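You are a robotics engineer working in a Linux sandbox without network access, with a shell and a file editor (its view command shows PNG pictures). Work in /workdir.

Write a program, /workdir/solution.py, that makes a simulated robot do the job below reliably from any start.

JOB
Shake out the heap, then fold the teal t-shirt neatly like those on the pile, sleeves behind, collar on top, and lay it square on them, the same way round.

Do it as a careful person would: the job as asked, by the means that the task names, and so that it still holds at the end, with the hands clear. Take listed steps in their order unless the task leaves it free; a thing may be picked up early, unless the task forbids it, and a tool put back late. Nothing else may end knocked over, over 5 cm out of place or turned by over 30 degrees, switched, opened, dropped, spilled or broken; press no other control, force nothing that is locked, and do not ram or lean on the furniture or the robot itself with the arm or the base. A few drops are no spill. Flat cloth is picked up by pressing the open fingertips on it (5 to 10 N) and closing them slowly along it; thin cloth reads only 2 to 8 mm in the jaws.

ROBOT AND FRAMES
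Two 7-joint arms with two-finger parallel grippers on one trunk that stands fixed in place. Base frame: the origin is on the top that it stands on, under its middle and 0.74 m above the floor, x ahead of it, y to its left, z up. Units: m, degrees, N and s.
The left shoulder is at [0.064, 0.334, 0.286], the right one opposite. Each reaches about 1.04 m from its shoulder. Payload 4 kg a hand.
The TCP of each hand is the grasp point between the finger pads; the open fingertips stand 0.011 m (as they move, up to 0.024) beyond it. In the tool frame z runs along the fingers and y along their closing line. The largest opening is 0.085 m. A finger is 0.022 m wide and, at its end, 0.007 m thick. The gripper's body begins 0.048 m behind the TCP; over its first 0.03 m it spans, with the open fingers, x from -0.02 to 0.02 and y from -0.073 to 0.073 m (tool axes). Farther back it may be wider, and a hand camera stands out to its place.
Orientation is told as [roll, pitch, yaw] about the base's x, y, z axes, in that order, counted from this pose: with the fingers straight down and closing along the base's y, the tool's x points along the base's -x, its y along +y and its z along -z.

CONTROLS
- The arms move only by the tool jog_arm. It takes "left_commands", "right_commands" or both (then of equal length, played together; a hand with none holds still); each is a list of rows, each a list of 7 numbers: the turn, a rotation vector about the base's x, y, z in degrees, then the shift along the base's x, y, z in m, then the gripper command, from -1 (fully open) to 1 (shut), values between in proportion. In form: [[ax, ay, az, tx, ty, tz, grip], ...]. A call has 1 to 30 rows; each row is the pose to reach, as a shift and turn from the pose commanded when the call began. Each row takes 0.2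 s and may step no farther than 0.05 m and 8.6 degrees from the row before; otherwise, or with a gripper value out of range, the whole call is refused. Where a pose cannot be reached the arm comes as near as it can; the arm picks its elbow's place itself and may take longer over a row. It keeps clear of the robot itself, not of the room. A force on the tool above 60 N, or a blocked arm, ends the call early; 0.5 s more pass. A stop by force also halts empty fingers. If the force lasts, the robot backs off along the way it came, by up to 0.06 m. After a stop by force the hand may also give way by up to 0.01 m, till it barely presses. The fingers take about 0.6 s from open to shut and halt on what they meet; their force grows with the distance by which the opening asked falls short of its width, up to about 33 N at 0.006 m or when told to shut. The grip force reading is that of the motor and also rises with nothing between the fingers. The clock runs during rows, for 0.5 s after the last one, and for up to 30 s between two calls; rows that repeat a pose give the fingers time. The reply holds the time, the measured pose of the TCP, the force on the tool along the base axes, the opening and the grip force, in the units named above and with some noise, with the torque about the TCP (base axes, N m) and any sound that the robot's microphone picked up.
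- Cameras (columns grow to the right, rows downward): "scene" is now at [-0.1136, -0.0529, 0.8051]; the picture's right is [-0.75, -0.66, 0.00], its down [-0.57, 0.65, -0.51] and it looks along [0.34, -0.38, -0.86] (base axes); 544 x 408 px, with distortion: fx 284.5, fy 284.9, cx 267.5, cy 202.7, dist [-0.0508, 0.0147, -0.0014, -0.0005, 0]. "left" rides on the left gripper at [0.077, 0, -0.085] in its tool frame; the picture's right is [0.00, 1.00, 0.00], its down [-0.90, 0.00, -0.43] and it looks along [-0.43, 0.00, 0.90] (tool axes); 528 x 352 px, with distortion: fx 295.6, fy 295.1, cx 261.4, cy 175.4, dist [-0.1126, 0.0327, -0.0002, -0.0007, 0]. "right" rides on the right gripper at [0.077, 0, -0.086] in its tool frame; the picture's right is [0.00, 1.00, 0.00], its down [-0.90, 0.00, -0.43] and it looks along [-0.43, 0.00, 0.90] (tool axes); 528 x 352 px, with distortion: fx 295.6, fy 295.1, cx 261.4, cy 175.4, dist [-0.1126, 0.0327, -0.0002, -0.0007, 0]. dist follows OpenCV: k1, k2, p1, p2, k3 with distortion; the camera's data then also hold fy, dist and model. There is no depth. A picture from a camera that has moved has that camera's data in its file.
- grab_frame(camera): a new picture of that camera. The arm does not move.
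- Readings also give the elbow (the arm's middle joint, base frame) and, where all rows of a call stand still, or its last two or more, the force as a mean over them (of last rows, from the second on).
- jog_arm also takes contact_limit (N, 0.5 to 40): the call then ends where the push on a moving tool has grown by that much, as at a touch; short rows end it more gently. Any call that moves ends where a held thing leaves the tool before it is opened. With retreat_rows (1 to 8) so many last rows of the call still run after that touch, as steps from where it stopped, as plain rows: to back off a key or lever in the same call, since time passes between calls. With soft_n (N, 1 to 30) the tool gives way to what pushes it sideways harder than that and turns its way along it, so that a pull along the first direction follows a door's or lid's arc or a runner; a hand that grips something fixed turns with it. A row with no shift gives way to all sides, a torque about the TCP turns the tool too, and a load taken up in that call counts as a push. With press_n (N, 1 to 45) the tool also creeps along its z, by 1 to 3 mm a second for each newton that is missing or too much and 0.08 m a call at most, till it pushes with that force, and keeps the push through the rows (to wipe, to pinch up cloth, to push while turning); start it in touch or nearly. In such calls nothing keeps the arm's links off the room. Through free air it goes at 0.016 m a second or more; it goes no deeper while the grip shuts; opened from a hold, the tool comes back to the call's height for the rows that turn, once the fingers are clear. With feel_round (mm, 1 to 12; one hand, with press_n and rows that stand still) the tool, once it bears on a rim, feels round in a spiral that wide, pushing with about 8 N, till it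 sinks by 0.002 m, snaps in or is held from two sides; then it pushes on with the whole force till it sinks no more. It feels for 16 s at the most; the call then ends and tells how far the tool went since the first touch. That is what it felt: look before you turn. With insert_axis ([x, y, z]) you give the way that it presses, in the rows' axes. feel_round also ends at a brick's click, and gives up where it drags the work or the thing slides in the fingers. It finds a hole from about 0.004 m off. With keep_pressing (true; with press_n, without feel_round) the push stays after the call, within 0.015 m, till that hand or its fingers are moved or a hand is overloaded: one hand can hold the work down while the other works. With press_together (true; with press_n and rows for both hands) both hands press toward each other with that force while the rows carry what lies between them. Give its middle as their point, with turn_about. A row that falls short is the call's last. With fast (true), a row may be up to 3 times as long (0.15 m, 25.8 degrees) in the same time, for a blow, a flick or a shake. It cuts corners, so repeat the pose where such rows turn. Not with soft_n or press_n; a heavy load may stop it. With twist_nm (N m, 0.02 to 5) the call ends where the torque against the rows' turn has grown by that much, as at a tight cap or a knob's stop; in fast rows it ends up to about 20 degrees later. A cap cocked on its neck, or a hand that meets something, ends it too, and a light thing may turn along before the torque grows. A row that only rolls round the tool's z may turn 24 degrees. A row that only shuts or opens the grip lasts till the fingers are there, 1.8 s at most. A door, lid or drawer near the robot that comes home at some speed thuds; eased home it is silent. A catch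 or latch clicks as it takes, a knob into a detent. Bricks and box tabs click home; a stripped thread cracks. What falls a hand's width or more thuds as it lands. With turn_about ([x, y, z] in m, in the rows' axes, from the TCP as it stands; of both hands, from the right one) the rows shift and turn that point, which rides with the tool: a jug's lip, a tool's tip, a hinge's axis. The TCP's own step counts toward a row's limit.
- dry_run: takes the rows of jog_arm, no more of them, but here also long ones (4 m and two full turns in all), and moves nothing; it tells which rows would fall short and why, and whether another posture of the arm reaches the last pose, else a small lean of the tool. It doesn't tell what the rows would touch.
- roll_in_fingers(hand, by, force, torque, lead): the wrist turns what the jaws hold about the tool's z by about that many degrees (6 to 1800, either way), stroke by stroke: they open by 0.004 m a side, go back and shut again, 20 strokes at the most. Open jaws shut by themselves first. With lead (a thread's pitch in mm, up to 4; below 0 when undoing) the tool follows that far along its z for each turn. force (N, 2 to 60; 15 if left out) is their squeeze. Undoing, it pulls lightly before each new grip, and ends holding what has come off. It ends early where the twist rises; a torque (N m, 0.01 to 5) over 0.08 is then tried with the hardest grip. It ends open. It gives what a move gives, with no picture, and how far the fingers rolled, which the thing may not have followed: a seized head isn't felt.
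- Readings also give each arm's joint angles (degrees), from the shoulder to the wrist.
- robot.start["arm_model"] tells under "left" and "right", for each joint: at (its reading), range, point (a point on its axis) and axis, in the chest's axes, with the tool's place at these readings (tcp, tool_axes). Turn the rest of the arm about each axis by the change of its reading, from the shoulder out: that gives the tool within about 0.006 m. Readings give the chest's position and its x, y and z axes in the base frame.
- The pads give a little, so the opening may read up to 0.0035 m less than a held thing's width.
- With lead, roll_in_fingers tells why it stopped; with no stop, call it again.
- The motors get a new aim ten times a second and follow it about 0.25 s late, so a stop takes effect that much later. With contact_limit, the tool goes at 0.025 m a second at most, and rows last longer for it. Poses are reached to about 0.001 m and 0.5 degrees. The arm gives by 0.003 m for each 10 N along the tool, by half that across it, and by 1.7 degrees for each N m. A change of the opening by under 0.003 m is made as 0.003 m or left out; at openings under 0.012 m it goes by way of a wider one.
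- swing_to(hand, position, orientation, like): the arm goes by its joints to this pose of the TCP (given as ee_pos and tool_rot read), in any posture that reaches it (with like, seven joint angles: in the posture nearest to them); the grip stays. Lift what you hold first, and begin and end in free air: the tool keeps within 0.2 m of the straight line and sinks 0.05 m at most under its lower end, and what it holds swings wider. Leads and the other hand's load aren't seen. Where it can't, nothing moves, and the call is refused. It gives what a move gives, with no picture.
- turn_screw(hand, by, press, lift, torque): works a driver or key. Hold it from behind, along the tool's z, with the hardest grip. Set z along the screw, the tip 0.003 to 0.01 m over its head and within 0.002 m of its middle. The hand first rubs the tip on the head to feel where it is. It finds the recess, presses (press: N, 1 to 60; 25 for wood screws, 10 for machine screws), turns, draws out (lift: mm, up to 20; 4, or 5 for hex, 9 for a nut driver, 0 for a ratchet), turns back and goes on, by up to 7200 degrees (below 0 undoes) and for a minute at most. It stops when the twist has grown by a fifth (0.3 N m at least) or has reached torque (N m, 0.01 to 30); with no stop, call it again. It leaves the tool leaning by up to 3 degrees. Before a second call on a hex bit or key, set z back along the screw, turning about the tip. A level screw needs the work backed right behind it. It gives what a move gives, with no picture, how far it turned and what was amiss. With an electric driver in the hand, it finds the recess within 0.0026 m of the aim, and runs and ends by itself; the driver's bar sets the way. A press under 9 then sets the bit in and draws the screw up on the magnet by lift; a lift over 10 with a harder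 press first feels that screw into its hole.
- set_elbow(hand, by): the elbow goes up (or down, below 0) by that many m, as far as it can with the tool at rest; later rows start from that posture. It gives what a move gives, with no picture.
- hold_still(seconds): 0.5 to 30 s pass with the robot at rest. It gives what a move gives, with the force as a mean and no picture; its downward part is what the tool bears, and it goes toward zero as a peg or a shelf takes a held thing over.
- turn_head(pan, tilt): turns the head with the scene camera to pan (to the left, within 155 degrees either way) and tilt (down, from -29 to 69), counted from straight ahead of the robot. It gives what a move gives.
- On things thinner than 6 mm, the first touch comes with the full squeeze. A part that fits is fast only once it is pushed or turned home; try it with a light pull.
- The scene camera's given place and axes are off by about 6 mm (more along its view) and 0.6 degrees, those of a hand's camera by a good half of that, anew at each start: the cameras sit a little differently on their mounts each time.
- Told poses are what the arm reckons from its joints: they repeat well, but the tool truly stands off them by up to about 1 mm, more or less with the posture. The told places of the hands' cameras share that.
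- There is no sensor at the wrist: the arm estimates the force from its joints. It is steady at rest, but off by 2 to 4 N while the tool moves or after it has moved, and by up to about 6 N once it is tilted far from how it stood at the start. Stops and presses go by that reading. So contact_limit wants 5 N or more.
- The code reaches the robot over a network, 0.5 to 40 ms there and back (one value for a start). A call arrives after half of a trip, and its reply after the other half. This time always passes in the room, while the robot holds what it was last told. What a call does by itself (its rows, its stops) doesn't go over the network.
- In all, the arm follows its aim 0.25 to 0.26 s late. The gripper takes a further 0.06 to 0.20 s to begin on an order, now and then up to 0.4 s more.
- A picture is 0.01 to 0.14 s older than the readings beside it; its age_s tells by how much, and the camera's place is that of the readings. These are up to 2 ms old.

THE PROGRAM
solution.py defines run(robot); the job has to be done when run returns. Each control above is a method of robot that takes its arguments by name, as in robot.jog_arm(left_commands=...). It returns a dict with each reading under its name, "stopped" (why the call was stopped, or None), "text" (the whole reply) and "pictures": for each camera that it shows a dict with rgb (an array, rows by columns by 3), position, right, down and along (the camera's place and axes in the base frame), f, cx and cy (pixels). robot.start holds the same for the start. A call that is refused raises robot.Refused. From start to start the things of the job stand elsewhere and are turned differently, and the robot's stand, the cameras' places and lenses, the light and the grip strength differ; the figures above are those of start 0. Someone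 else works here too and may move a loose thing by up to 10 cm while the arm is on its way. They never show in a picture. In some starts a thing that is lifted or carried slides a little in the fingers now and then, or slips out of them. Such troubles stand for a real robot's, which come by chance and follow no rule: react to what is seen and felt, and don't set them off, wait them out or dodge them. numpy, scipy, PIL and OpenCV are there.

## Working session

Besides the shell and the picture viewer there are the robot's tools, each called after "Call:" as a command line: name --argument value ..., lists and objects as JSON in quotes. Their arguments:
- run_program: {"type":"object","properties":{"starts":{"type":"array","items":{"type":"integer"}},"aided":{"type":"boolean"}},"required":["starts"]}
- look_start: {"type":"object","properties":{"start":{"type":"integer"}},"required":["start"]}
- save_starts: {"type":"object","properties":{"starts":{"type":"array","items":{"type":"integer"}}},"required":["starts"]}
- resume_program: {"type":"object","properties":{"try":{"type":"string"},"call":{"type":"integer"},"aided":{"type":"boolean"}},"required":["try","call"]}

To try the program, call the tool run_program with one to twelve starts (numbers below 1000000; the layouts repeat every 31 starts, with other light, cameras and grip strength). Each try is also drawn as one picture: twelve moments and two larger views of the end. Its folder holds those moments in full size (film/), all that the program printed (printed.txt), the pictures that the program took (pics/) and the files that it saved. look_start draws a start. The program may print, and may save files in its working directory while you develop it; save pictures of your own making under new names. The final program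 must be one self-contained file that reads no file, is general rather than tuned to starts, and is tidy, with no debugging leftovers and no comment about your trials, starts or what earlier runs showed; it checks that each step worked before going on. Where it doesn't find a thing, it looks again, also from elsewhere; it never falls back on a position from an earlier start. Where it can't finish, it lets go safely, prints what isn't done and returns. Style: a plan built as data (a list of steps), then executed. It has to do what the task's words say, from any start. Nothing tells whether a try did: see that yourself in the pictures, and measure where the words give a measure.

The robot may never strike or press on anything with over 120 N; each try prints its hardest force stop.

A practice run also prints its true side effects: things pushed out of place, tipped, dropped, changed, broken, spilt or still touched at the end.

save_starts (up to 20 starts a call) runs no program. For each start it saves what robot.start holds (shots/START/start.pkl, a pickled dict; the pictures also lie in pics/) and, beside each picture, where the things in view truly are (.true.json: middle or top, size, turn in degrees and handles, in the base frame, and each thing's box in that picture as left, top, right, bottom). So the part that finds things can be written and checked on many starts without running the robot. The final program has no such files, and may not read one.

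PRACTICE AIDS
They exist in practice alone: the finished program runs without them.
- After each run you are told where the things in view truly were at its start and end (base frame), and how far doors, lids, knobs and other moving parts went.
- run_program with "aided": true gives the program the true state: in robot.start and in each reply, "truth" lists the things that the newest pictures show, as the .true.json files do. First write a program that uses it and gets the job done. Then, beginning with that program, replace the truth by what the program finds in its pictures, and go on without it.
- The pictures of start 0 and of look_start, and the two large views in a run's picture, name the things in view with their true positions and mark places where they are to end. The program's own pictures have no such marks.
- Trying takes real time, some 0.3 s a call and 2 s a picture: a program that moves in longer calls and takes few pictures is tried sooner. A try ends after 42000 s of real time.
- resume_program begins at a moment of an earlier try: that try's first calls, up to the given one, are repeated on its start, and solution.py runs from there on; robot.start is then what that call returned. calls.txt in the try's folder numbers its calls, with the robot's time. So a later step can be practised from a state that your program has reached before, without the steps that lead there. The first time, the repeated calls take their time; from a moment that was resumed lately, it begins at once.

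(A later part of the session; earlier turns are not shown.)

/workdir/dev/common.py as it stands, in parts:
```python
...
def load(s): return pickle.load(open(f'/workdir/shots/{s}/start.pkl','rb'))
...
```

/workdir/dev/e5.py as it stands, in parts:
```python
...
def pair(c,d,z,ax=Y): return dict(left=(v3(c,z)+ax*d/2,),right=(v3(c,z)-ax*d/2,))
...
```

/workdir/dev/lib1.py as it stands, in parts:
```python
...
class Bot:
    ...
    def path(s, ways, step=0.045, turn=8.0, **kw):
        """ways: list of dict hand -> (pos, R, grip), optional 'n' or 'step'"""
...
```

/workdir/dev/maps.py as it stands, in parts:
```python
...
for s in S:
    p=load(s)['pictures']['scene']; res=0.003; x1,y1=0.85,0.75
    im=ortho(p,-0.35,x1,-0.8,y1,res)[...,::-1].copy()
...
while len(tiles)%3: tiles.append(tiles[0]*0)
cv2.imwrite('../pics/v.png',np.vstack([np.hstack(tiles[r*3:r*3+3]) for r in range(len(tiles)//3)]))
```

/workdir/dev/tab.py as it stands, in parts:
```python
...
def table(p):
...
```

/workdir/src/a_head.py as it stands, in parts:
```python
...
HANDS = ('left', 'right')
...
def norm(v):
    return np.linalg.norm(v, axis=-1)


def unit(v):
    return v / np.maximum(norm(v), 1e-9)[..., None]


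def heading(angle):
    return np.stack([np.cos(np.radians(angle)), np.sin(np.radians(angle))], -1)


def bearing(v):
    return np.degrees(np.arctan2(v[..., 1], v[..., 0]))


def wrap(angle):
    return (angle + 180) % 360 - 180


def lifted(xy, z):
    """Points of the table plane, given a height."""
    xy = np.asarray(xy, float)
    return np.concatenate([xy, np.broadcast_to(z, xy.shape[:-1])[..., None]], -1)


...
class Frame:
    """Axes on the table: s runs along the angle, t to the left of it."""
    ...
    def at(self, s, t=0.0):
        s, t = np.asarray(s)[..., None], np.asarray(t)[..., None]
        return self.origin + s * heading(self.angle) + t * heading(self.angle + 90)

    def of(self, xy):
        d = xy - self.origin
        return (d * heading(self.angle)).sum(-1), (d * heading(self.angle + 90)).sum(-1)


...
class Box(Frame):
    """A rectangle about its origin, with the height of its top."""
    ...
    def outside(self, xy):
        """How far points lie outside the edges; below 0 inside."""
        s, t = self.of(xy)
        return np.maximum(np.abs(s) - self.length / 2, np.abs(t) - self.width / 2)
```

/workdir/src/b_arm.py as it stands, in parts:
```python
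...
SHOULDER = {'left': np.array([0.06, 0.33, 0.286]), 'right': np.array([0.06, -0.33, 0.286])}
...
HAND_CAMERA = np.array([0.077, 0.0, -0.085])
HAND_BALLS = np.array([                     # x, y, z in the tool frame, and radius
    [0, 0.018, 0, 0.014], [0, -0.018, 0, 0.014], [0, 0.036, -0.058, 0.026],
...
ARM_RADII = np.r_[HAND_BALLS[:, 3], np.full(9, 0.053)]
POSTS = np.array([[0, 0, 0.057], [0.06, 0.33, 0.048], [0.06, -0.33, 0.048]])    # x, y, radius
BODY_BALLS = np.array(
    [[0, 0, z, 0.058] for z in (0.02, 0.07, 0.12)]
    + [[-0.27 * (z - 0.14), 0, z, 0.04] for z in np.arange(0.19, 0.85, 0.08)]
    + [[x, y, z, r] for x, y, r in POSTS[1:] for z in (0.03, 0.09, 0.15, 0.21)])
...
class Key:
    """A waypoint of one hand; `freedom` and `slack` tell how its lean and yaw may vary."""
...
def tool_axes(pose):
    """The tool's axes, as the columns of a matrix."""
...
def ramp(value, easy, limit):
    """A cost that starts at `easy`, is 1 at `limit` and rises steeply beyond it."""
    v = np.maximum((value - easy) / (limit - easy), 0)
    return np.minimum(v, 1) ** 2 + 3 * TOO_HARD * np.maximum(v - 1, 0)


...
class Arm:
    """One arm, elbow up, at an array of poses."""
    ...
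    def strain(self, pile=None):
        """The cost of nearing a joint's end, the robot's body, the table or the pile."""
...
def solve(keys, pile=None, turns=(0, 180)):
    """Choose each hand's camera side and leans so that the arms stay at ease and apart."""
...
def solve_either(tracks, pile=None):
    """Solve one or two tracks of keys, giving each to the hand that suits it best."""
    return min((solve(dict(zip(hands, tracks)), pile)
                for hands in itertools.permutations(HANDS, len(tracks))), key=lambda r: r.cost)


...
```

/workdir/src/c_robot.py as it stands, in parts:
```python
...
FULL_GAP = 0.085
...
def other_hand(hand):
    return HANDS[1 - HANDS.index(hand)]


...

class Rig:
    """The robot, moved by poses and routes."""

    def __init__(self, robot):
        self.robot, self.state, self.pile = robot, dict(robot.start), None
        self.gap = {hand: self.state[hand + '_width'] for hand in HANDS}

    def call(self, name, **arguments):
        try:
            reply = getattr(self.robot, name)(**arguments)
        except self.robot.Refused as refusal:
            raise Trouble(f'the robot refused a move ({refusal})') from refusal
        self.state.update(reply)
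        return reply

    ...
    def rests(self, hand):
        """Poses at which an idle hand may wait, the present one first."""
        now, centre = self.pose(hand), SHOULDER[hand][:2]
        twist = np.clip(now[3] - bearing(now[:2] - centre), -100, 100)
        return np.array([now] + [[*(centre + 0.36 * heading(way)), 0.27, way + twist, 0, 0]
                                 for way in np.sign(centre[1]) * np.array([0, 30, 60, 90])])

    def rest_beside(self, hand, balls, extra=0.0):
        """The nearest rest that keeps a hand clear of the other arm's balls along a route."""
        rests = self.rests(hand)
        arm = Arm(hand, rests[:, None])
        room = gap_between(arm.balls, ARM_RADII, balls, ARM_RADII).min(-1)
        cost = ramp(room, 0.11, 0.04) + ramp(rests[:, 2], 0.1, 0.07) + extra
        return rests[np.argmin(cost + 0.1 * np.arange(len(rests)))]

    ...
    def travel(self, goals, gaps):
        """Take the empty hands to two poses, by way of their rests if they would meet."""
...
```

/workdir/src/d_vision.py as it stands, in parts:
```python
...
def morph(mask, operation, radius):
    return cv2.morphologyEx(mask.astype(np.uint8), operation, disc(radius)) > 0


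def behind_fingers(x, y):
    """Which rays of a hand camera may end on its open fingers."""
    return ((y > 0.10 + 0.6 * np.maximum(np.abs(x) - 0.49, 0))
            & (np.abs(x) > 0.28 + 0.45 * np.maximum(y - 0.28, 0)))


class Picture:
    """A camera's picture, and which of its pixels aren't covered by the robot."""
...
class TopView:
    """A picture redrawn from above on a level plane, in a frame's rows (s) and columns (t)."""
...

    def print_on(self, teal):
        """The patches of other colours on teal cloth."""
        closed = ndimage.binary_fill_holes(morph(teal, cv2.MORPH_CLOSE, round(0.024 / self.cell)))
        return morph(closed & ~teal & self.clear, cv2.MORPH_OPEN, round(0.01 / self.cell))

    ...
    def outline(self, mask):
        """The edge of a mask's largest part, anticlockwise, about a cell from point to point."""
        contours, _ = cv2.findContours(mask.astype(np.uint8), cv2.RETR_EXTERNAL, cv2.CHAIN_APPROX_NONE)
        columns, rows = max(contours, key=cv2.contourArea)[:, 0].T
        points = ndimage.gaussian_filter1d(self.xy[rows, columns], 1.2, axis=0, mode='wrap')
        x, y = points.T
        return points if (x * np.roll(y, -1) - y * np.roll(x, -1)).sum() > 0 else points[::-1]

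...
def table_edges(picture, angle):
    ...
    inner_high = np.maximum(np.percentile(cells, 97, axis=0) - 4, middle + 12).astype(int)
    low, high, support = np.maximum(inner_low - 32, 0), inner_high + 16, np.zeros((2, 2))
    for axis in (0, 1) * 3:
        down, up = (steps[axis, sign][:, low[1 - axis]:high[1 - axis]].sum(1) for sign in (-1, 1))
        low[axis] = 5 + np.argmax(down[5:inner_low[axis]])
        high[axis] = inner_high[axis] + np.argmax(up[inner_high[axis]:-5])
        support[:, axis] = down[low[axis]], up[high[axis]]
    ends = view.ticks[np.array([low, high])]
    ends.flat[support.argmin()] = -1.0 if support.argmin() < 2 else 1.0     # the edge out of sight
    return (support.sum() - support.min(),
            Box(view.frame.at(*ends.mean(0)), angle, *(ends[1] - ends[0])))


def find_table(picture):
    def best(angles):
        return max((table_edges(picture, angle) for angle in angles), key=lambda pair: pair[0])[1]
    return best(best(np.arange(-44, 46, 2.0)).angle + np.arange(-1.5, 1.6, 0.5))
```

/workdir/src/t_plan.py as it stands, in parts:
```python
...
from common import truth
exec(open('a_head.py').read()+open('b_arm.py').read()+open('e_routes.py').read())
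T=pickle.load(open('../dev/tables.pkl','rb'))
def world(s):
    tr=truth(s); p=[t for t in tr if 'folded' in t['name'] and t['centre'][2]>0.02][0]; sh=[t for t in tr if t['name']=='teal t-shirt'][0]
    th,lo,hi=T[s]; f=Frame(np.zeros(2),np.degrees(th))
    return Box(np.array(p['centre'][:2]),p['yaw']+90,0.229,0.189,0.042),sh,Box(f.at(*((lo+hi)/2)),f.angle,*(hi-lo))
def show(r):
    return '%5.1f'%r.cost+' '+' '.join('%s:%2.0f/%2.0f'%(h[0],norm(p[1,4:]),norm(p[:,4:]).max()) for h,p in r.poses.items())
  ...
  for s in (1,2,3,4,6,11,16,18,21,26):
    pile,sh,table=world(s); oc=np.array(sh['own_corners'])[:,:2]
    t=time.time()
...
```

View /workdir/pics/v.png

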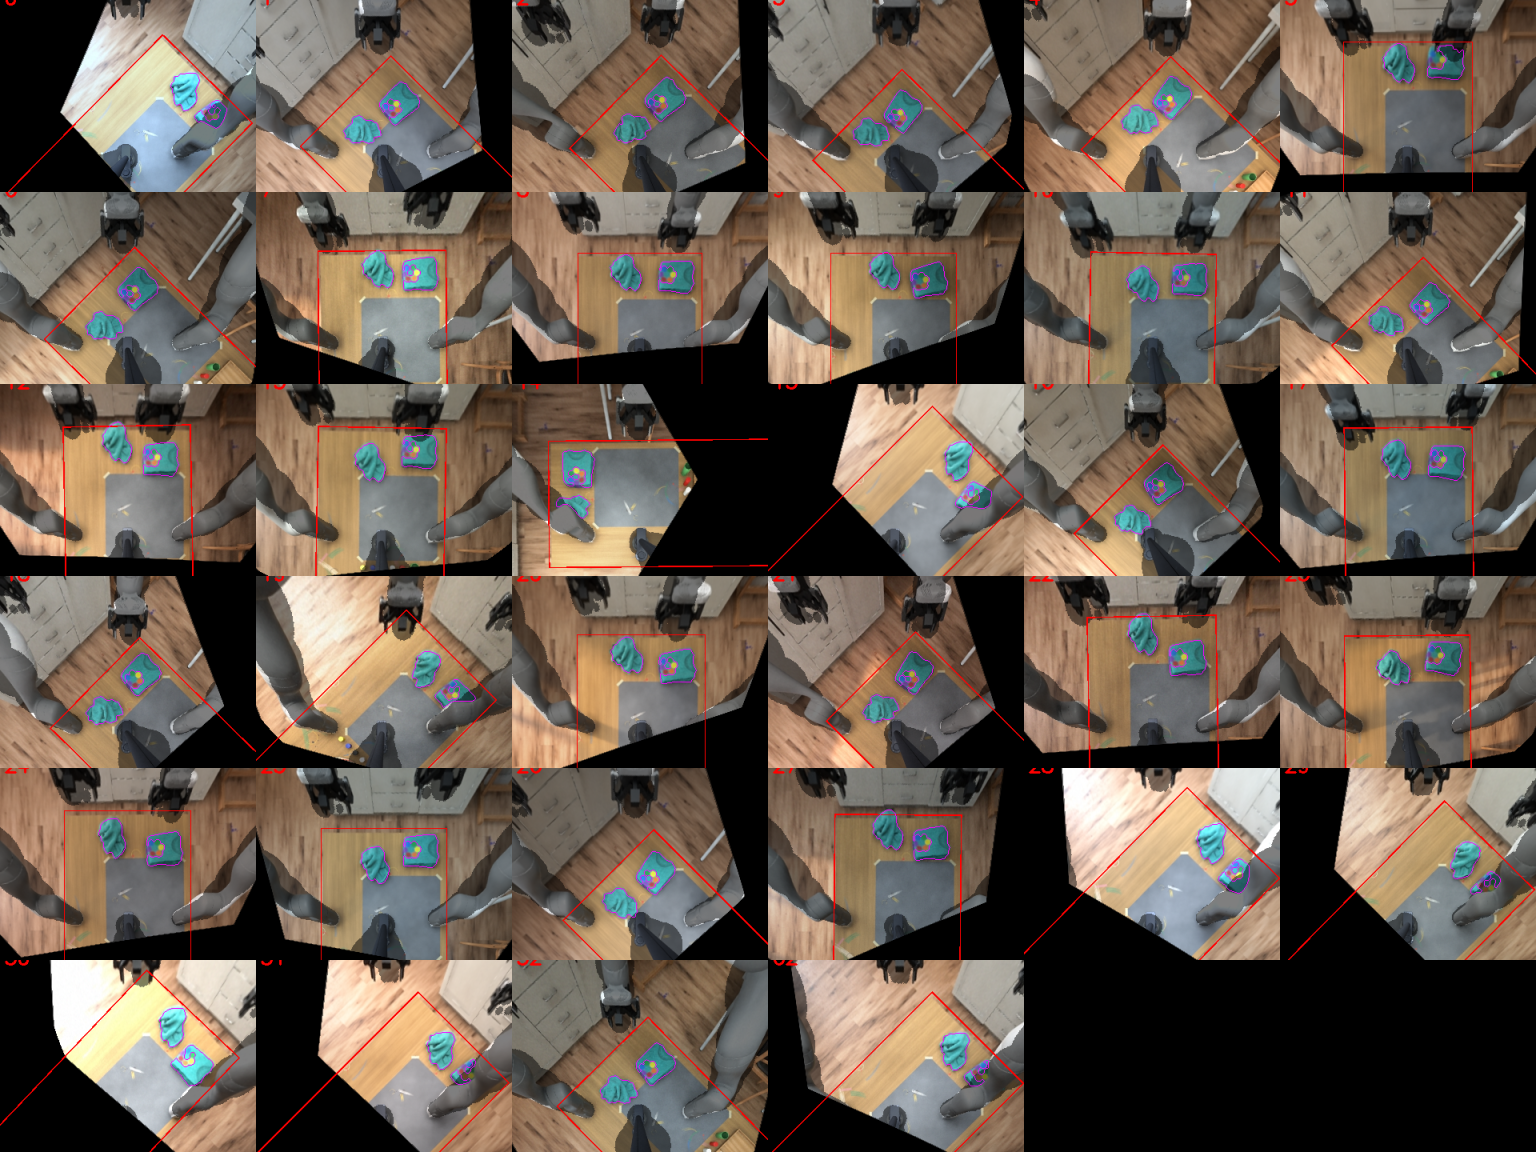

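```bash
cd /workdir/src; python3 - <<'E'
s=open('d_vision.py').read()
s=s.replace("ends.flat[support.argmin()] = -1.0 if support.argmin() < 2 else 1.0     # the edge out of sight",
"""unseen = support.argmin()           # the far end of the table is out of sight
    ends.flat[unseen] = -0.27 if unseen < 2 else 0.27""")
s=s.replace('''    def print_on(self, teal):''','''    def garments(self):
        """Teal cloth, parted into the things that it makes up, largest first."""
        teal = self.teal()
        cores = morph(ndimage.binary_fill_holes(teal), cv2.MORPH_ERODE, round(0.03 / self.cell))
        cores, _ = ndimage.label(morph(cores, cv2.MORPH_DILATE, round(0.012 / self.cell)))
        joined_up, _ = ndimage.label(teal)
        nearest = cores[tuple(ndimage.distance_transform_edt(
            cores == 0, return_distances=False, return_indices=True))]
        parts = [(nearest == i) & np.isin(joined_up, joined_up[(cores == i) & teal])
                 for i in range(1, cores.max() + 1)]
        return sorted(parts, key=lambda part: -part.sum())

    def print_on(self, teal):''')
open('d_vision.py','w').write(s)

s=open('c_robot.py').read()
s+='''    def picture(self, camera):
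        data = self.call('grab_frame', camera=camera)['pictures'][camera]
        balls = np.vstack([Arm(hand, self.pose(hand)).balls for hand in HANDS] + [BODY_BALLS[:, :3]])
        return Picture(data, balls, np.r_[ARM_RADII, ARM_RADII, BODY_BALLS[:, 3]], camera in HANDS)

    def stand_over(self, points, shun=None):
        """Bring the hand camera with the best view of some points above them; tells whose."""
        options = []
        for hand in HANDS:
            poses, cost = view_poses(hand, points)
            now = self.pose(hand)
            cost = cost + norm(poses[:, :3] - now[:3]) + 6 * (hand == shun)
            cost += np.abs(Arm(hand, poses).twist - Arm(hand, now).twist) / 150
            options.append((cost.min(), hand, poses[cost.argmin()]))
        _, hand, pose = min(options, key=lambda option: option[0])
        idle, eye = other_hand(hand), pose[:3] + tool_axes(pose) @ HAND_CAMERA
        hidden = shaded(eye, lifted(points, 0.0), Arm(idle, self.rests(idle)).balls, ARM_RADII + 0.03)
        rest = self.rest_beside(idle, Arm(hand, pose[None]).balls, 30 * hidden.mean(-1))
        self.travel({hand: pose, idle: rest}, {hand: FULL_GAP})
        return hand

'''
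s=s.replace('''class Rig:''','''def shaded(eye, points, balls, radii):
    """Which points some balls hide from an eye."""
    rays, offsets = unit(points - eye[..., None, :]), balls - eye[..., None, :]
    along = rays @ np.swapaxes(offsets, -1, -2)
    miss = (offsets ** 2).sum(-1)[..., None, :] - along ** 2
    return ((along > 0.15) & (miss < radii ** 2)).any(-1)


def view_poses(hand, points):
    """Poses from which a hand's camera looks down on some points, and their costs."""
    middle = (points.min(0) + points.max(0)) / 2
    home = unit(SHOULDER[hand][:2] - middle)
    yaw, height, shift = (v.ravel() for v in np.meshgrid(
        np.arange(0, 360, 20), (0.38, 0.44, 0.5, 0.56), (-0.07, 0, 0.07, 0.15, 0.25)))
    eye = lifted(middle + shift[:, None] * home, height)
    lean = np.degrees(np.arctan2(shift, height))[:, None] * home - 18 * heading(yaw)
    poses = np.c_[eye, yaw, lean]
    axes = tool_axes(poses)
    poses[:, :3] -= axes @ HAND_CAMERA
    local = (lifted(points, 0.0) - eye[:, None]) @ axes @ HAND_CAMERA_AXES
    x, y = np.moveaxis(local[..., :2] / np.maximum(local[..., 2:], 1e-3), -1, 0)
    arm = Arm(hand, poses)
    hidden = ((np.abs(x) > 0.86) | (np.abs(y) > 0.56) | behind_fingers(x, y)
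              | shaded(eye, lifted(points, 0.0), arm.balls, ARM_RADII))
    return poses, arm.strain() + 25 * hidden.mean(-1) + 7 * height + (shift / 0.09) ** 2


class Rig:''')
open('c_robot.py','w').write(s)
s=open('b_arm.py').read()
s=s.replace("HAND_BALLS = np.array([ ","HAND_CAMERA_AXES = np.array([[0, 1, 0], [-0.9, 0, -0.43], [-0.43, 0, 0.9]]).T\nHAND_BALLS = np.array([ ")
open('b_arm.py','w').write(s)
E
cat > e_routes.py <<'E'

# ---------------------------------------------------------------- routes
# A flat shirt's frame has its origin at the neck, with s running to the hem.

SHIRT_LENGTH, BODY_HALF, SLEEVE_HALF = 0.43, 0.16, 0.195
SLEEVE_AT = 0.11                            # s of the sleeves' tips
HEM_HOLD, SLEEVE_HOLD = 0.305, 0.40         # between the hands, with the cloth taut
PINCH_GAP = 0.045
TIP_HEIGHT = 0.03                           # of the TCP, with the fingertips just clear


class Tune:
    side_lean, side_rise, side_bias, side_gap, side_z, side_sweep = 30, 0.05, 0.0, 0.022, 0.012, 0.03
    hem_turn, side_pull = 90, 0.005
    half_lean, half_rise, half_gap, half_pinch, half_bias = 40, 0.09, 0.022, 0.045, 0.0
    carry_inset, carry_gap, carry_lean, carry_two = 0.015, 0.045, 0, False


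def ground(pile, xy, margin=0.0):
    return pile.top if pile.outside(xy) < margin else 0.0


def pinch_keys(xy, yaw, height=0.0, hover=0.10, slack=0.0, gap=PINCH_GAP):
    return [Key(lifted(xy, height + z), yaw, gap, freedom='pinch', slack=slack)
            for z in (hover, TIP_HEIGHT)]


def release_keys(last, gap, away=(0.0, 0.0)):
    opened = replace(last, gap=gap)
    return [opened] + [replace(opened, point=last.point + lifted(away, z)) for z in (0.0, 0.085)]


def hold_keys(holds, step=0.045):
    """Keys for both hands from rows of middle x, y, z, the way faced and the hands' distance."""
    keys = {hand: [] for hand in HANDS}
    for *middle, facing, distance in holds:
        for hand, side in zip(HANDS, (0.5, -0.5)):
            point = middle + lifted(side * distance * heading(facing + 90), 0.0)
            keys[hand].append(Key(point, facing + 90, step=step))
    return keys


def blend(start, goal):
    """Holds that lead from one to another in short strides, turning the short way."""
    change = np.array(goal, float) - start
    change[3] = wrap(change[3])
    count = int(max(norm(change[:3]) / 0.16, abs(change[3]) / 40)) + 1
    return [start + change * (i + 1) / count for i in range(count)]


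def joined(*parts):
    return {hand: [key for part in parts for key in part[hand]] for hand in parts[0]}


@dataclass
class Lay:
    """Laying a hanging shirt down along a frame, from where its low end first touches."""
    frame: Frame
    forward: bool       # whether the hands move the way that they face
    drop: float         # how far the shirt hangs down
    run: float          # how far the hands travel
    width: float
    cost: float = 0.0

    def facing(self):
        return self.frame.angle + (0 if self.forward else 180)

    def lift_keys(self, grips, hover, slack):
        """Pinch two points (the left hand's first) and raise the shirt by them till it hangs."""
        line = grips[0] - grips[1]
        raised = np.array([*np.mean(grips, 0), 0.15, bearing(line) - 90, norm(line)])
        hang = [*self.frame.at(0.08), self.drop + 0.045, self.facing(), norm(line)]
        pinches = {hand: pinch_keys(xy, bearing(line), 0.0, hover, slack)
                   for hand, xy in zip(HANDS, grips)}
        rising = {hand: [replace(track[0], slack=0.7 * slack)]
                  for hand, track in hold_keys([raised]).items()}
        return joined(pinches, rising, hold_keys(blend(raised, hang)))

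    def lay_keys(self, pile, near=0.0):
        facing = near + wrap(self.facing() - near)
        holds = [[*self.frame.at(0.0), self.drop + 0.04, facing, self.width]]
        for share in (0, 0.25, 0.5, 0.77, 1):
            height = (self.drop + 0.01) * (1 - share) + 0.035 * share ** 3
            holds.append([*self.frame.at(share * self.run), height, facing, self.width])
        keys = hold_keys(holds, step=0.04)
        for track in keys.values():
            for key in track:
                key.point[2] = max(key.point[2], ground(pile, key.point[:2], 0.03) + 0.035)
            track += release_keys(track[-1], 0.035)
        return keys

    def route(self, grips, pile, hover, slack):
        """The whole way from the pinch to letting go, and how many of its keys are the lift."""
        lift = self.lift_keys(grips, hover, slack)
        keys = joined(lift, self.lay_keys(pile, lift['left'][-1].yaw - 90))
        return solve(keys, pile), len(lift['left'])


def fold_keys(start, goal, yaw, heights, rise, lean, gap, sweep, pinch_gap=PINCH_GAP):
    """Pinch an edge, carry it over in an arch and let it go with the wrist leaning ahead."""
    keys = pinch_keys(start, yaw, heights[0], gap=pinch_gap)
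    ahead = unit(goal - start)
    for share, up in ((0.08, 0.45), (0.3, 0.88), (0.55, 1.0), (0.82, 0.62), (1, 0)):
        z = TIP_HEIGHT + heights[0] + share * (heights[1] - heights[0]) + up * rise
        keys.append(Key(lifted(start + share * (goal - start), z), yaw,
                        lean=share * lean * ahead, step=0.03))
    return keys + release_keys(keys[-1], gap, sweep * ahead)


def side_tracks(flat, side, sleeve, hem, pile):
    """Fold a side onto the back by its sleeve and its hem corner, both given as (s, t)."""
    tracks = []
    for (s, t), reach, turn, pull in ((sleeve, abs(sleeve[1]), 0, -Tune.side_pull),
                                      (hem, max(abs(hem[1]), BODY_HALF - 0.018), Tune.hem_turn, Tune.side_pull)):
        start = flat.at(s, t)
        goal = flat.at(s + pull, side * (pile.width - reach + Tune.side_bias))
        heights = ground(pile, start, 0.012), ground(pile, goal, 0.02) + Tune.side_z
        tracks.append(fold_keys(start, goal, flat.angle + turn, heights, Tune.side_rise,
                                Tune.side_lean, Tune.side_gap, Tune.side_sweep))
    return tracks


def half_tracks(flat, length, pile):
    """Fold the collar half onto the hem half by the shoulders."""
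    tracks, inset = [], Tune.half_pinch / 2 + 0.008
    for t in np.array([1, -1]) * (pile.width / 2 - 0.02):
        start, goal = flat.at(inset, t), flat.at(length + 0.025 - inset + Tune.half_bias, t)
        heights = ground(pile, start), ground(pile, goal, 0.05) + 0.022
        tracks.append(fold_keys(start, goal, flat.angle + 90, heights, Tune.half_rise,
                                Tune.half_lean, Tune.half_gap, 0.035, Tune.half_pinch))
    return tracks


def carry_tracks(folded, pile):
    """Lift the folded shirt by its fold and draw it over the pile, collar end first."""
    length, along = folded.length, heading(folded.angle)
    grip = folded.at(Tune.carry_inset - length / 2)
    base, top = ground(pile, grip, 0.01), length + pile.top + 0.05
    apart = 0.15 if Tune.carry_two else 0.0
    raised = np.array([*(grip + 0.7 * length * along), top, folded.angle, apart])
    holds = [np.array([*(grip + 0.15 * length * along), base + 0.45 * length, folded.angle, apart]), raised]
    holds += blend(raised, [*pile.at(pile.length / 2 + 0.025), top, pile.angle, apart])
    end = Tune.carry_inset - pile.length / 2
    for s, z in ((pile.length / 2, length - 0.01), (0.0, 0.62 * length), (end + 0.03, 0.075), (end, 0.042)):
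        holds.append([*pile.at(s), pile.top + z, holds[-1][3], apart])
    tracks = []
    for hand, side in zip(HANDS[:1 + Tune.carry_two], (0.5, -0.5)):
        keys = pinch_keys(grip + side * apart * heading(folded.angle + 90), folded.angle + 90,
                          base + 0.008, gap=Tune.carry_gap)
        keys += [replace(key, step=0.03) for key in hold_keys(holds)[hand]]
        for key, share in zip(keys[-3:], (0.4, 0.8, 1)):
            key.lean = -share * Tune.carry_lean * heading(pile.angle)
        tracks.append(keys + release_keys(keys[-1], 0.025, -0.03 * heading(pile.angle) * (Tune.carry_lean > 0)))
    return tracks


# ---------------------------------------------------------------- where to lay the shirt

def mirrored(points):
    return np.array([(s, side * t) for s, t in points for side in (1, -1)])


FLAT_OUTLINE = mirrored([(0, 0.055), (0.04, 0.13), (0.09, 0.18), (0.15, 0.19), (0.22, 0.16),
                         (0.29, 0.16), (0.36, 0.16), (0.43, 0.16), (0.43, 0.06), (0.3, 0.05)])
FLAT_GRIPS = mirrored([(0.03, 0.075), (0.11, 0.175), (0.41, 0.14), (0.41, 0.04)])
SHAKEN_RUN = 0.31
SHAKEN_OUTLINE = mirrored([(0.03, 0.15), (0.03, 0.05), (0.12, 0.16), (0.15, 0.05), (0.22, 0.17),
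                           (0.31, 0.2), (0.31, 0.07)])
SHAKEN_GRIPS = mirrored([(0.05, 0.13), (0.31, 0.2)])


class Places:
    """Frames all over the table, in rows that follow the pile, with what speaks against each."""

    def __init__(self, table, pile, outline, grips, forward):
        ticks = np.arange(-45, 46) * 0.02
        origins = pile.at(ticks[:, None], ticks[None, :]).reshape(-1, 2)
        origins = origins[(table.outside(origins) < 0.02) & (origins[:, 0] > 0) & (norm(origins) < 0.8)]
        angles = wrap(pile.angle + np.arange(0, 360, 10))
        self.origins = np.repeat(origins, len(angles), 0)
        self.angles = np.tile(angles, len(origins))
        middle = Frame(self.origins, self.angles).at(outline[:, 0].mean())
        askew = np.abs(wrap(self.angles + (0 if forward else 180) - 0.5 * bearing(middle)))
        keep = (askew < 85) & (table.outside(middle) < -0.1) & (middle[:, 0] > 0.1)
        self.origins, self.angles = self.origins[keep], self.angles[keep]
        cloth, held = self.points(outline), self.points(grips)
        reach = np.stack([norm(held - SHOULDER[hand][:2]) for hand in HANDS])
        self.cost = ((askew[keep] / 70) ** 2 + (norm(middle[keep] - [0.42, 0]) / 0.3) ** 2
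                     + ramp(table.outside(cloth), -0.04, 0.04).sum(-1)
                     + sum(ramp(norm(cloth - post[:2]) - post[2], 0.05, 0).sum(-1) for post in POSTS)
                     + (ramp(reach, 0.3, 0.13) + ramp(reach, 0.55, 0.75)).min(0).sum(-1)
                     + 0.3 * ramp(reach, 0.6, 0.95).max(0).sum(-1)
                     + ramp(norm(held), 0.18, 0.09).sum(-1))

    def points(self, local):
        return Frame(self.origins[:, None], self.angles[:, None]).at(*local.T)

    def best(self, count):
        """Some of the cheapest frames that aren't much alike, with their costs."""
        cost, found = self.cost.copy(), []
        while len(found) < count and np.isfinite(cost).any():
            i = cost.argmin()
            found.append((Frame(self.origins[i], self.angles[i]), cost[i]))
            cost[(norm(self.origins - self.origins[i]) < 0.03)
                 & (np.abs(wrap(self.angles - self.angles[i])) < 15)] = np.inf
        return found


def cheapest(candidates, cost_of):
    """The candidate with the least sum of its given and its worked out cost."""
    best, least = None, np.inf
    for candidate, cost in candidates:
        if cost < least:
            cost += cost_of(candidate, least - cost)
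            if cost < least:
                best, least = candidate, cost
    return best, least


def plan_flat_lay(table, pile, forward):
    """Where to fold: clear of the pile if there is room, else with the hem half square on it."""
    places = Places(table, pile, FLAT_OUTLINE, FLAT_GRIPS, forward)
    nearest = pile.outside(places.points(FLAT_OUTLINE)).min(-1)
    s, t = pile.of(places.points(np.array([[SHIRT_LENGTH, 0.0]]))[:, 0])
    on_pile = (6 + (wrap(places.angles - pile.angle) / 9) ** 2 + (t / 0.018) ** 2
               + ((s - pile.length / 2 + 0.02) / 0.04) ** 2)
    places.cost += np.minimum(ramp(nearest, 0.07, 0.025), on_pile)

    def lay_at(frame):
        return Lay(frame, forward, SHIRT_LENGTH, SHIRT_LENGTH, HEM_HOLD)

    def effort(frame, enough):
        cost = solve(lay_at(frame).lay_keys(pile), pile).cost
        for tracks in [half_tracks(frame, SHIRT_LENGTH, pile)] + [
                side_tracks(frame, side, (SLEEVE_AT, side * 0.175), (0.41, side * 0.14), pile)
                for side in (1, -1)]:
            if cost < enough:
                cost += 0.5 * solve_either(tracks, pile).cost
        return cost

    frame, cost = cheapest(places.best(8), effort)
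    return frame and replace(lay_at(frame), cost=cost)


def plan_shaken_lay(table, pile):
    """Where to lay the shaken shirt so that its low edge trails on the bare table."""
    candidates = []
    for forward in (True, False):
        places = Places(table, pile, SHAKEN_OUTLINE, SHAKEN_GRIPS, forward)
        edge = places.points(SHAKEN_OUTLINE[:2])
        places.cost += (ramp(pile.outside(edge), 0.09, 0.035).sum(-1)
                        + ramp(table.outside(edge), -0.06, -0.01).sum(-1)
                        + 0.5 * (pile.outside(places.points(SHAKEN_OUTLINE)) < 0.03).sum(-1))
        candidates += [(Lay(frame, forward, 0.31, SHAKEN_RUN, SLEEVE_HOLD), cost)
                       for frame, cost in places.best(5)]

    def effort(lay, _):
        grips = lay.frame.at(0.05, np.array([0.12, -0.12]) * (1 if lay.forward else -1))
        pinches = {hand: pinch_keys(xy, lay.facing() + 90, slack=30) for hand, xy in zip(HANDS, grips)}
        return solve(lay.lay_keys(pile), pile).cost + solve(pinches, pile).cost

    lay, cost = cheapest(sorted(candidates, key=lambda pair: pair[1]), effort)
    return lay and replace(lay, cost=cost)

E
cat > /tmp/x.py <<'E'
import sys,time; sys.path.insert(0,'.')
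from t_plan import *
import t_plan
from common import load
exec(open('c_robot.py').read()+open('d_vision.py').read())
tiles=[]; TB={}
for s in (1,2,3,4,6,11,16,18,21,26,0,15,19,28,29,30,14,5,7,8,12,13,17,22):
    st=load(s); pile,sh,_=world(s); oc=np.array(sh['own_corners'])[:,:2]
    p=Picture(st['pictures']['scene'],BODY_BALLS[:,:3],BODY_BALLS[:,3],False)
    tb=find_table(p); TB[s]=(tb.origin,tb.angle,tb.length,tb.width)
    t=time.time(); flat=plan_flat_lay(tb,pile,True); t1=time.time()-t; sk=plan_shaken_lay(tb,pile); t2=time.time()-t-t1
    rs=[sk.route(g,pile,0.16,60)[0] for g in (oc[[3,2]],oc[[2,3]])]; t3=time.time()-t-t1-t2
    folded=Box(flat.frame.at(0.34),flat.frame.angle,0.225,0.19)
    cr=solve_either(carry_tracks(folded,pile),pile)
    print(s,'flat %.1f'%flat.cost,np.round(pile.of(flat.frame.at(0.43)),2),round(wrap(flat.frame.angle-pile.angle)),'shaken %.1f'%sk.cost,sk.forward,'lift',show(rs[0]),'| %.0f'%rs[1].cost,'carry',show(cr),'t %.1f %.1f %.1f'%(t1,t2,t3))
    v=TopView(p,Frame(np.array([0.3,0]),0),0.0,half=0.7,cell=0.004)
    im=v.rgb[...,::-1].astype(np.uint8).copy(); im[np.abs(tb.outside(v.xy))<0.003]=(0,0,255)
    def poly(f,O,col):
        P=cv2.convexHull(((np.stack(v.frame.of(f.at(*O.T)),1)[:,::-1]+0.7)/0.004).astype(np.int32)); cv2.polylines(im,[P],True,col,2)
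        cv2.circle(im,tuple(((np.array(v.frame.of(f.origin))[::-1]+0.7)/0.004).astype(int).tolist()),4,col,-1)
    poly(flat.frame,FLAT_OUTLINE,(255,0,0)); poly(sk.frame,SHAKEN_OUTLINE,(0,255,255))
    im=im[::-1,::-1][50:290].copy(); cv2.putText(im,str(s),(5,25),0,0.8,(0,0,255),2); tiles.append(cv2.resize(im,None,fx=0.75,fy=0.75,interpolation=cv2.INTER_AREA))
pickle.dump(TB,open('/tmp/tb.pkl','wb'))
cv2.imwrite('../pics/v.png',np.vstack([np.hstack(tiles[r*6:r*6+6]) for r in range(4)]))
E
python3 /tmp/x.py
```

```text
1 flat 9.2 [-0.02  0.25] 90 shaken 5.4 True lift   9.1 l:24/35 r: 6/11 | 21 carry   0.1 r: 0/ 0 t 0.3 0.4 0.3
2 flat 15.0 [ 0.11 -0.  ] 0 shaken 5.7 True lift   6.4 l:18/18 r: 6/22 | 56 carry   0.0 r: 0/ 0 t 0.5 0.4 0.3
3 flat 25.2 [ 0.18 -0.01] -10 shaken 7.7 False lift  10.6 l:30/30 r: 0/22 | 19 carry   0.0 r: 0/ 0 t 0.4 0.4 0.3
4 flat 15.7 [ 0.11 -0.  ] 0 shaken 5.3 True lift   3.5 l: 6/11 r: 6/22 | 18 carry   0.0 r: 0/ 0 t 0.7 0.4 0.3
6 flat 13.1 [0.11 0.  ] 0 shaken 4.5 True lift  11.1 l:30/35 r:12/12 | 21 carry   0.0 r: 0/ 0 t 0.5 0.4 0.3
11 flat 11.6 [-0.02  0.25] 90 shaken 7.0 True lift   5.6 l:24/24 r: 0/22 | 19 carry   0.0 r: 0/ 0 t 0.2 0.4 0.3
16 flat 15.5 [0.11 0.  ] 0 shaken 5.5 True lift  13.3 l:30/30 r:18/22 | 68 carry   0.0 r: 0/ 0 t 0.5 0.4 0.3
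18 flat 14.7 [0.11 0.  ] 0 shaken 5.3 True lift  11.0 l:30/35 r:12/12 | 45 carry   0.0 r: 0/ 0 t 0.5 0.4 0.3
21 flat 16.4 [ 0.1  -0.01] -10 shaken 4.6 True lift   9.0 l:18/35 r: 6/22 | 19 carry   0.0 r: 0/ 0 t 0.8 0.4 0.3
26 flat 18.4 [ 0.12 -0.01] -10 shaken 6.0 False lift   9.0 l:24/24 r:12/22 | 82 carry   0.0 r: 0/ 0 t 0.6 0.4 0.3
0 flat 7.5 [-0.41 -0.1 ] 100 shaken 3.6 True lift  12.4 l:24/35 r: 6/22 | 11 carry   0.0 r: 0/ 0 t 0.6 0.4 0.3
15 flat 6.5 [-0.41  0.04] 80 shaken 1.3 True lift 123.1 l:30/50 r: 0/11 | 11 carry   0.1 r: 0/ 0 t 0.8 0.4 0.2
19 flat 6.4 [-0.43 -0.06] 100 shaken 1.4 True lift   9.1 l:18/22 r: 6/12 | 3 carry   0.3 r: 0/11 t 0.9 0.4 0.3
28 flat 6.7 [-0.44 -0.09] 90 shaken 1.1 True lift  41.6 l:30/50 r: 0/11 | 12 carry   0.0 r: 0/ 0 t 0.8 0.4 0.2
29 flat 8.1 [-0.4  -0.01] 90 shaken 3.5 False lift  18.0 l:30/35 r:12/35 | 9 carry   0.3 r: 0/11 t 0.8 0.4 0.2
30 flat 20.0 [-0.48 -0.11] 120 shaken 0.1 True lift  56.1 l:30/35 r: 6/12 | 5 carry   0.1 r: 0/11 t 0.8 0.4 0.2
14 flat 7.1 [ 0.13 -0.4 ] 0 shaken 0.1 True lift   3.8 l:18/22 r: 6/11 | 172 carry   0.1 l: 0/11 t 0.8 0.4 0.3
5 flat 7.4 [-0.44 -0.07] 130 shaken 0.4 True lift   0.6 l: 6/11 r: 0/ 6 | 12 carry   0.4 r: 0/22 t 1.0 0.4 0.3
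7 flat 12.8 [-0.45  0.1 ] 110 shaken 1.1 True lift   3.6 l: 6/35 r: 0/ 0 | 7 carry   0.5 r: 0/22 t 0.6 0.4 0.3
8 flat 16.2 [-0.35  0.1 ] 100 shaken 1.0 True lift   1.6 l: 6/22 r: 0/ 0 | 7 carry   0.5 r: 0/11 t 0.6 0.4 0.3
12 flat 11.2 [-0.44 -0.01] 120 shaken 1.1 True lift   3.9 l: 0/35 r: 0/ 0 | 10 carry   0.4 r: 0/22 t 0.8 0.4 0.3
13 flat 8.0 [-0.42 -0.03] 120 shaken 0.2 True lift   0.4 l: 6/11 r: 0/ 0 | 9 carry   0.4 r: 0/22 t 0.9 0.4 0.3
17 flat 11.2 [-0.41  0.04] 110 shaken 0.7 True lift   1.7 l: 6/22 r: 0/ 0 | 6 carry   0.4 r: 0/22 t 0.7 0.4 0.3
22 flat 15.1 [-0.45  0.1 ] 110 shaken 0.4 True lift   1.2 l: 0/11 r: 6/ 6 | 10 carry   0.4 r: 0/22 t 0.8 0.5 0.3
```

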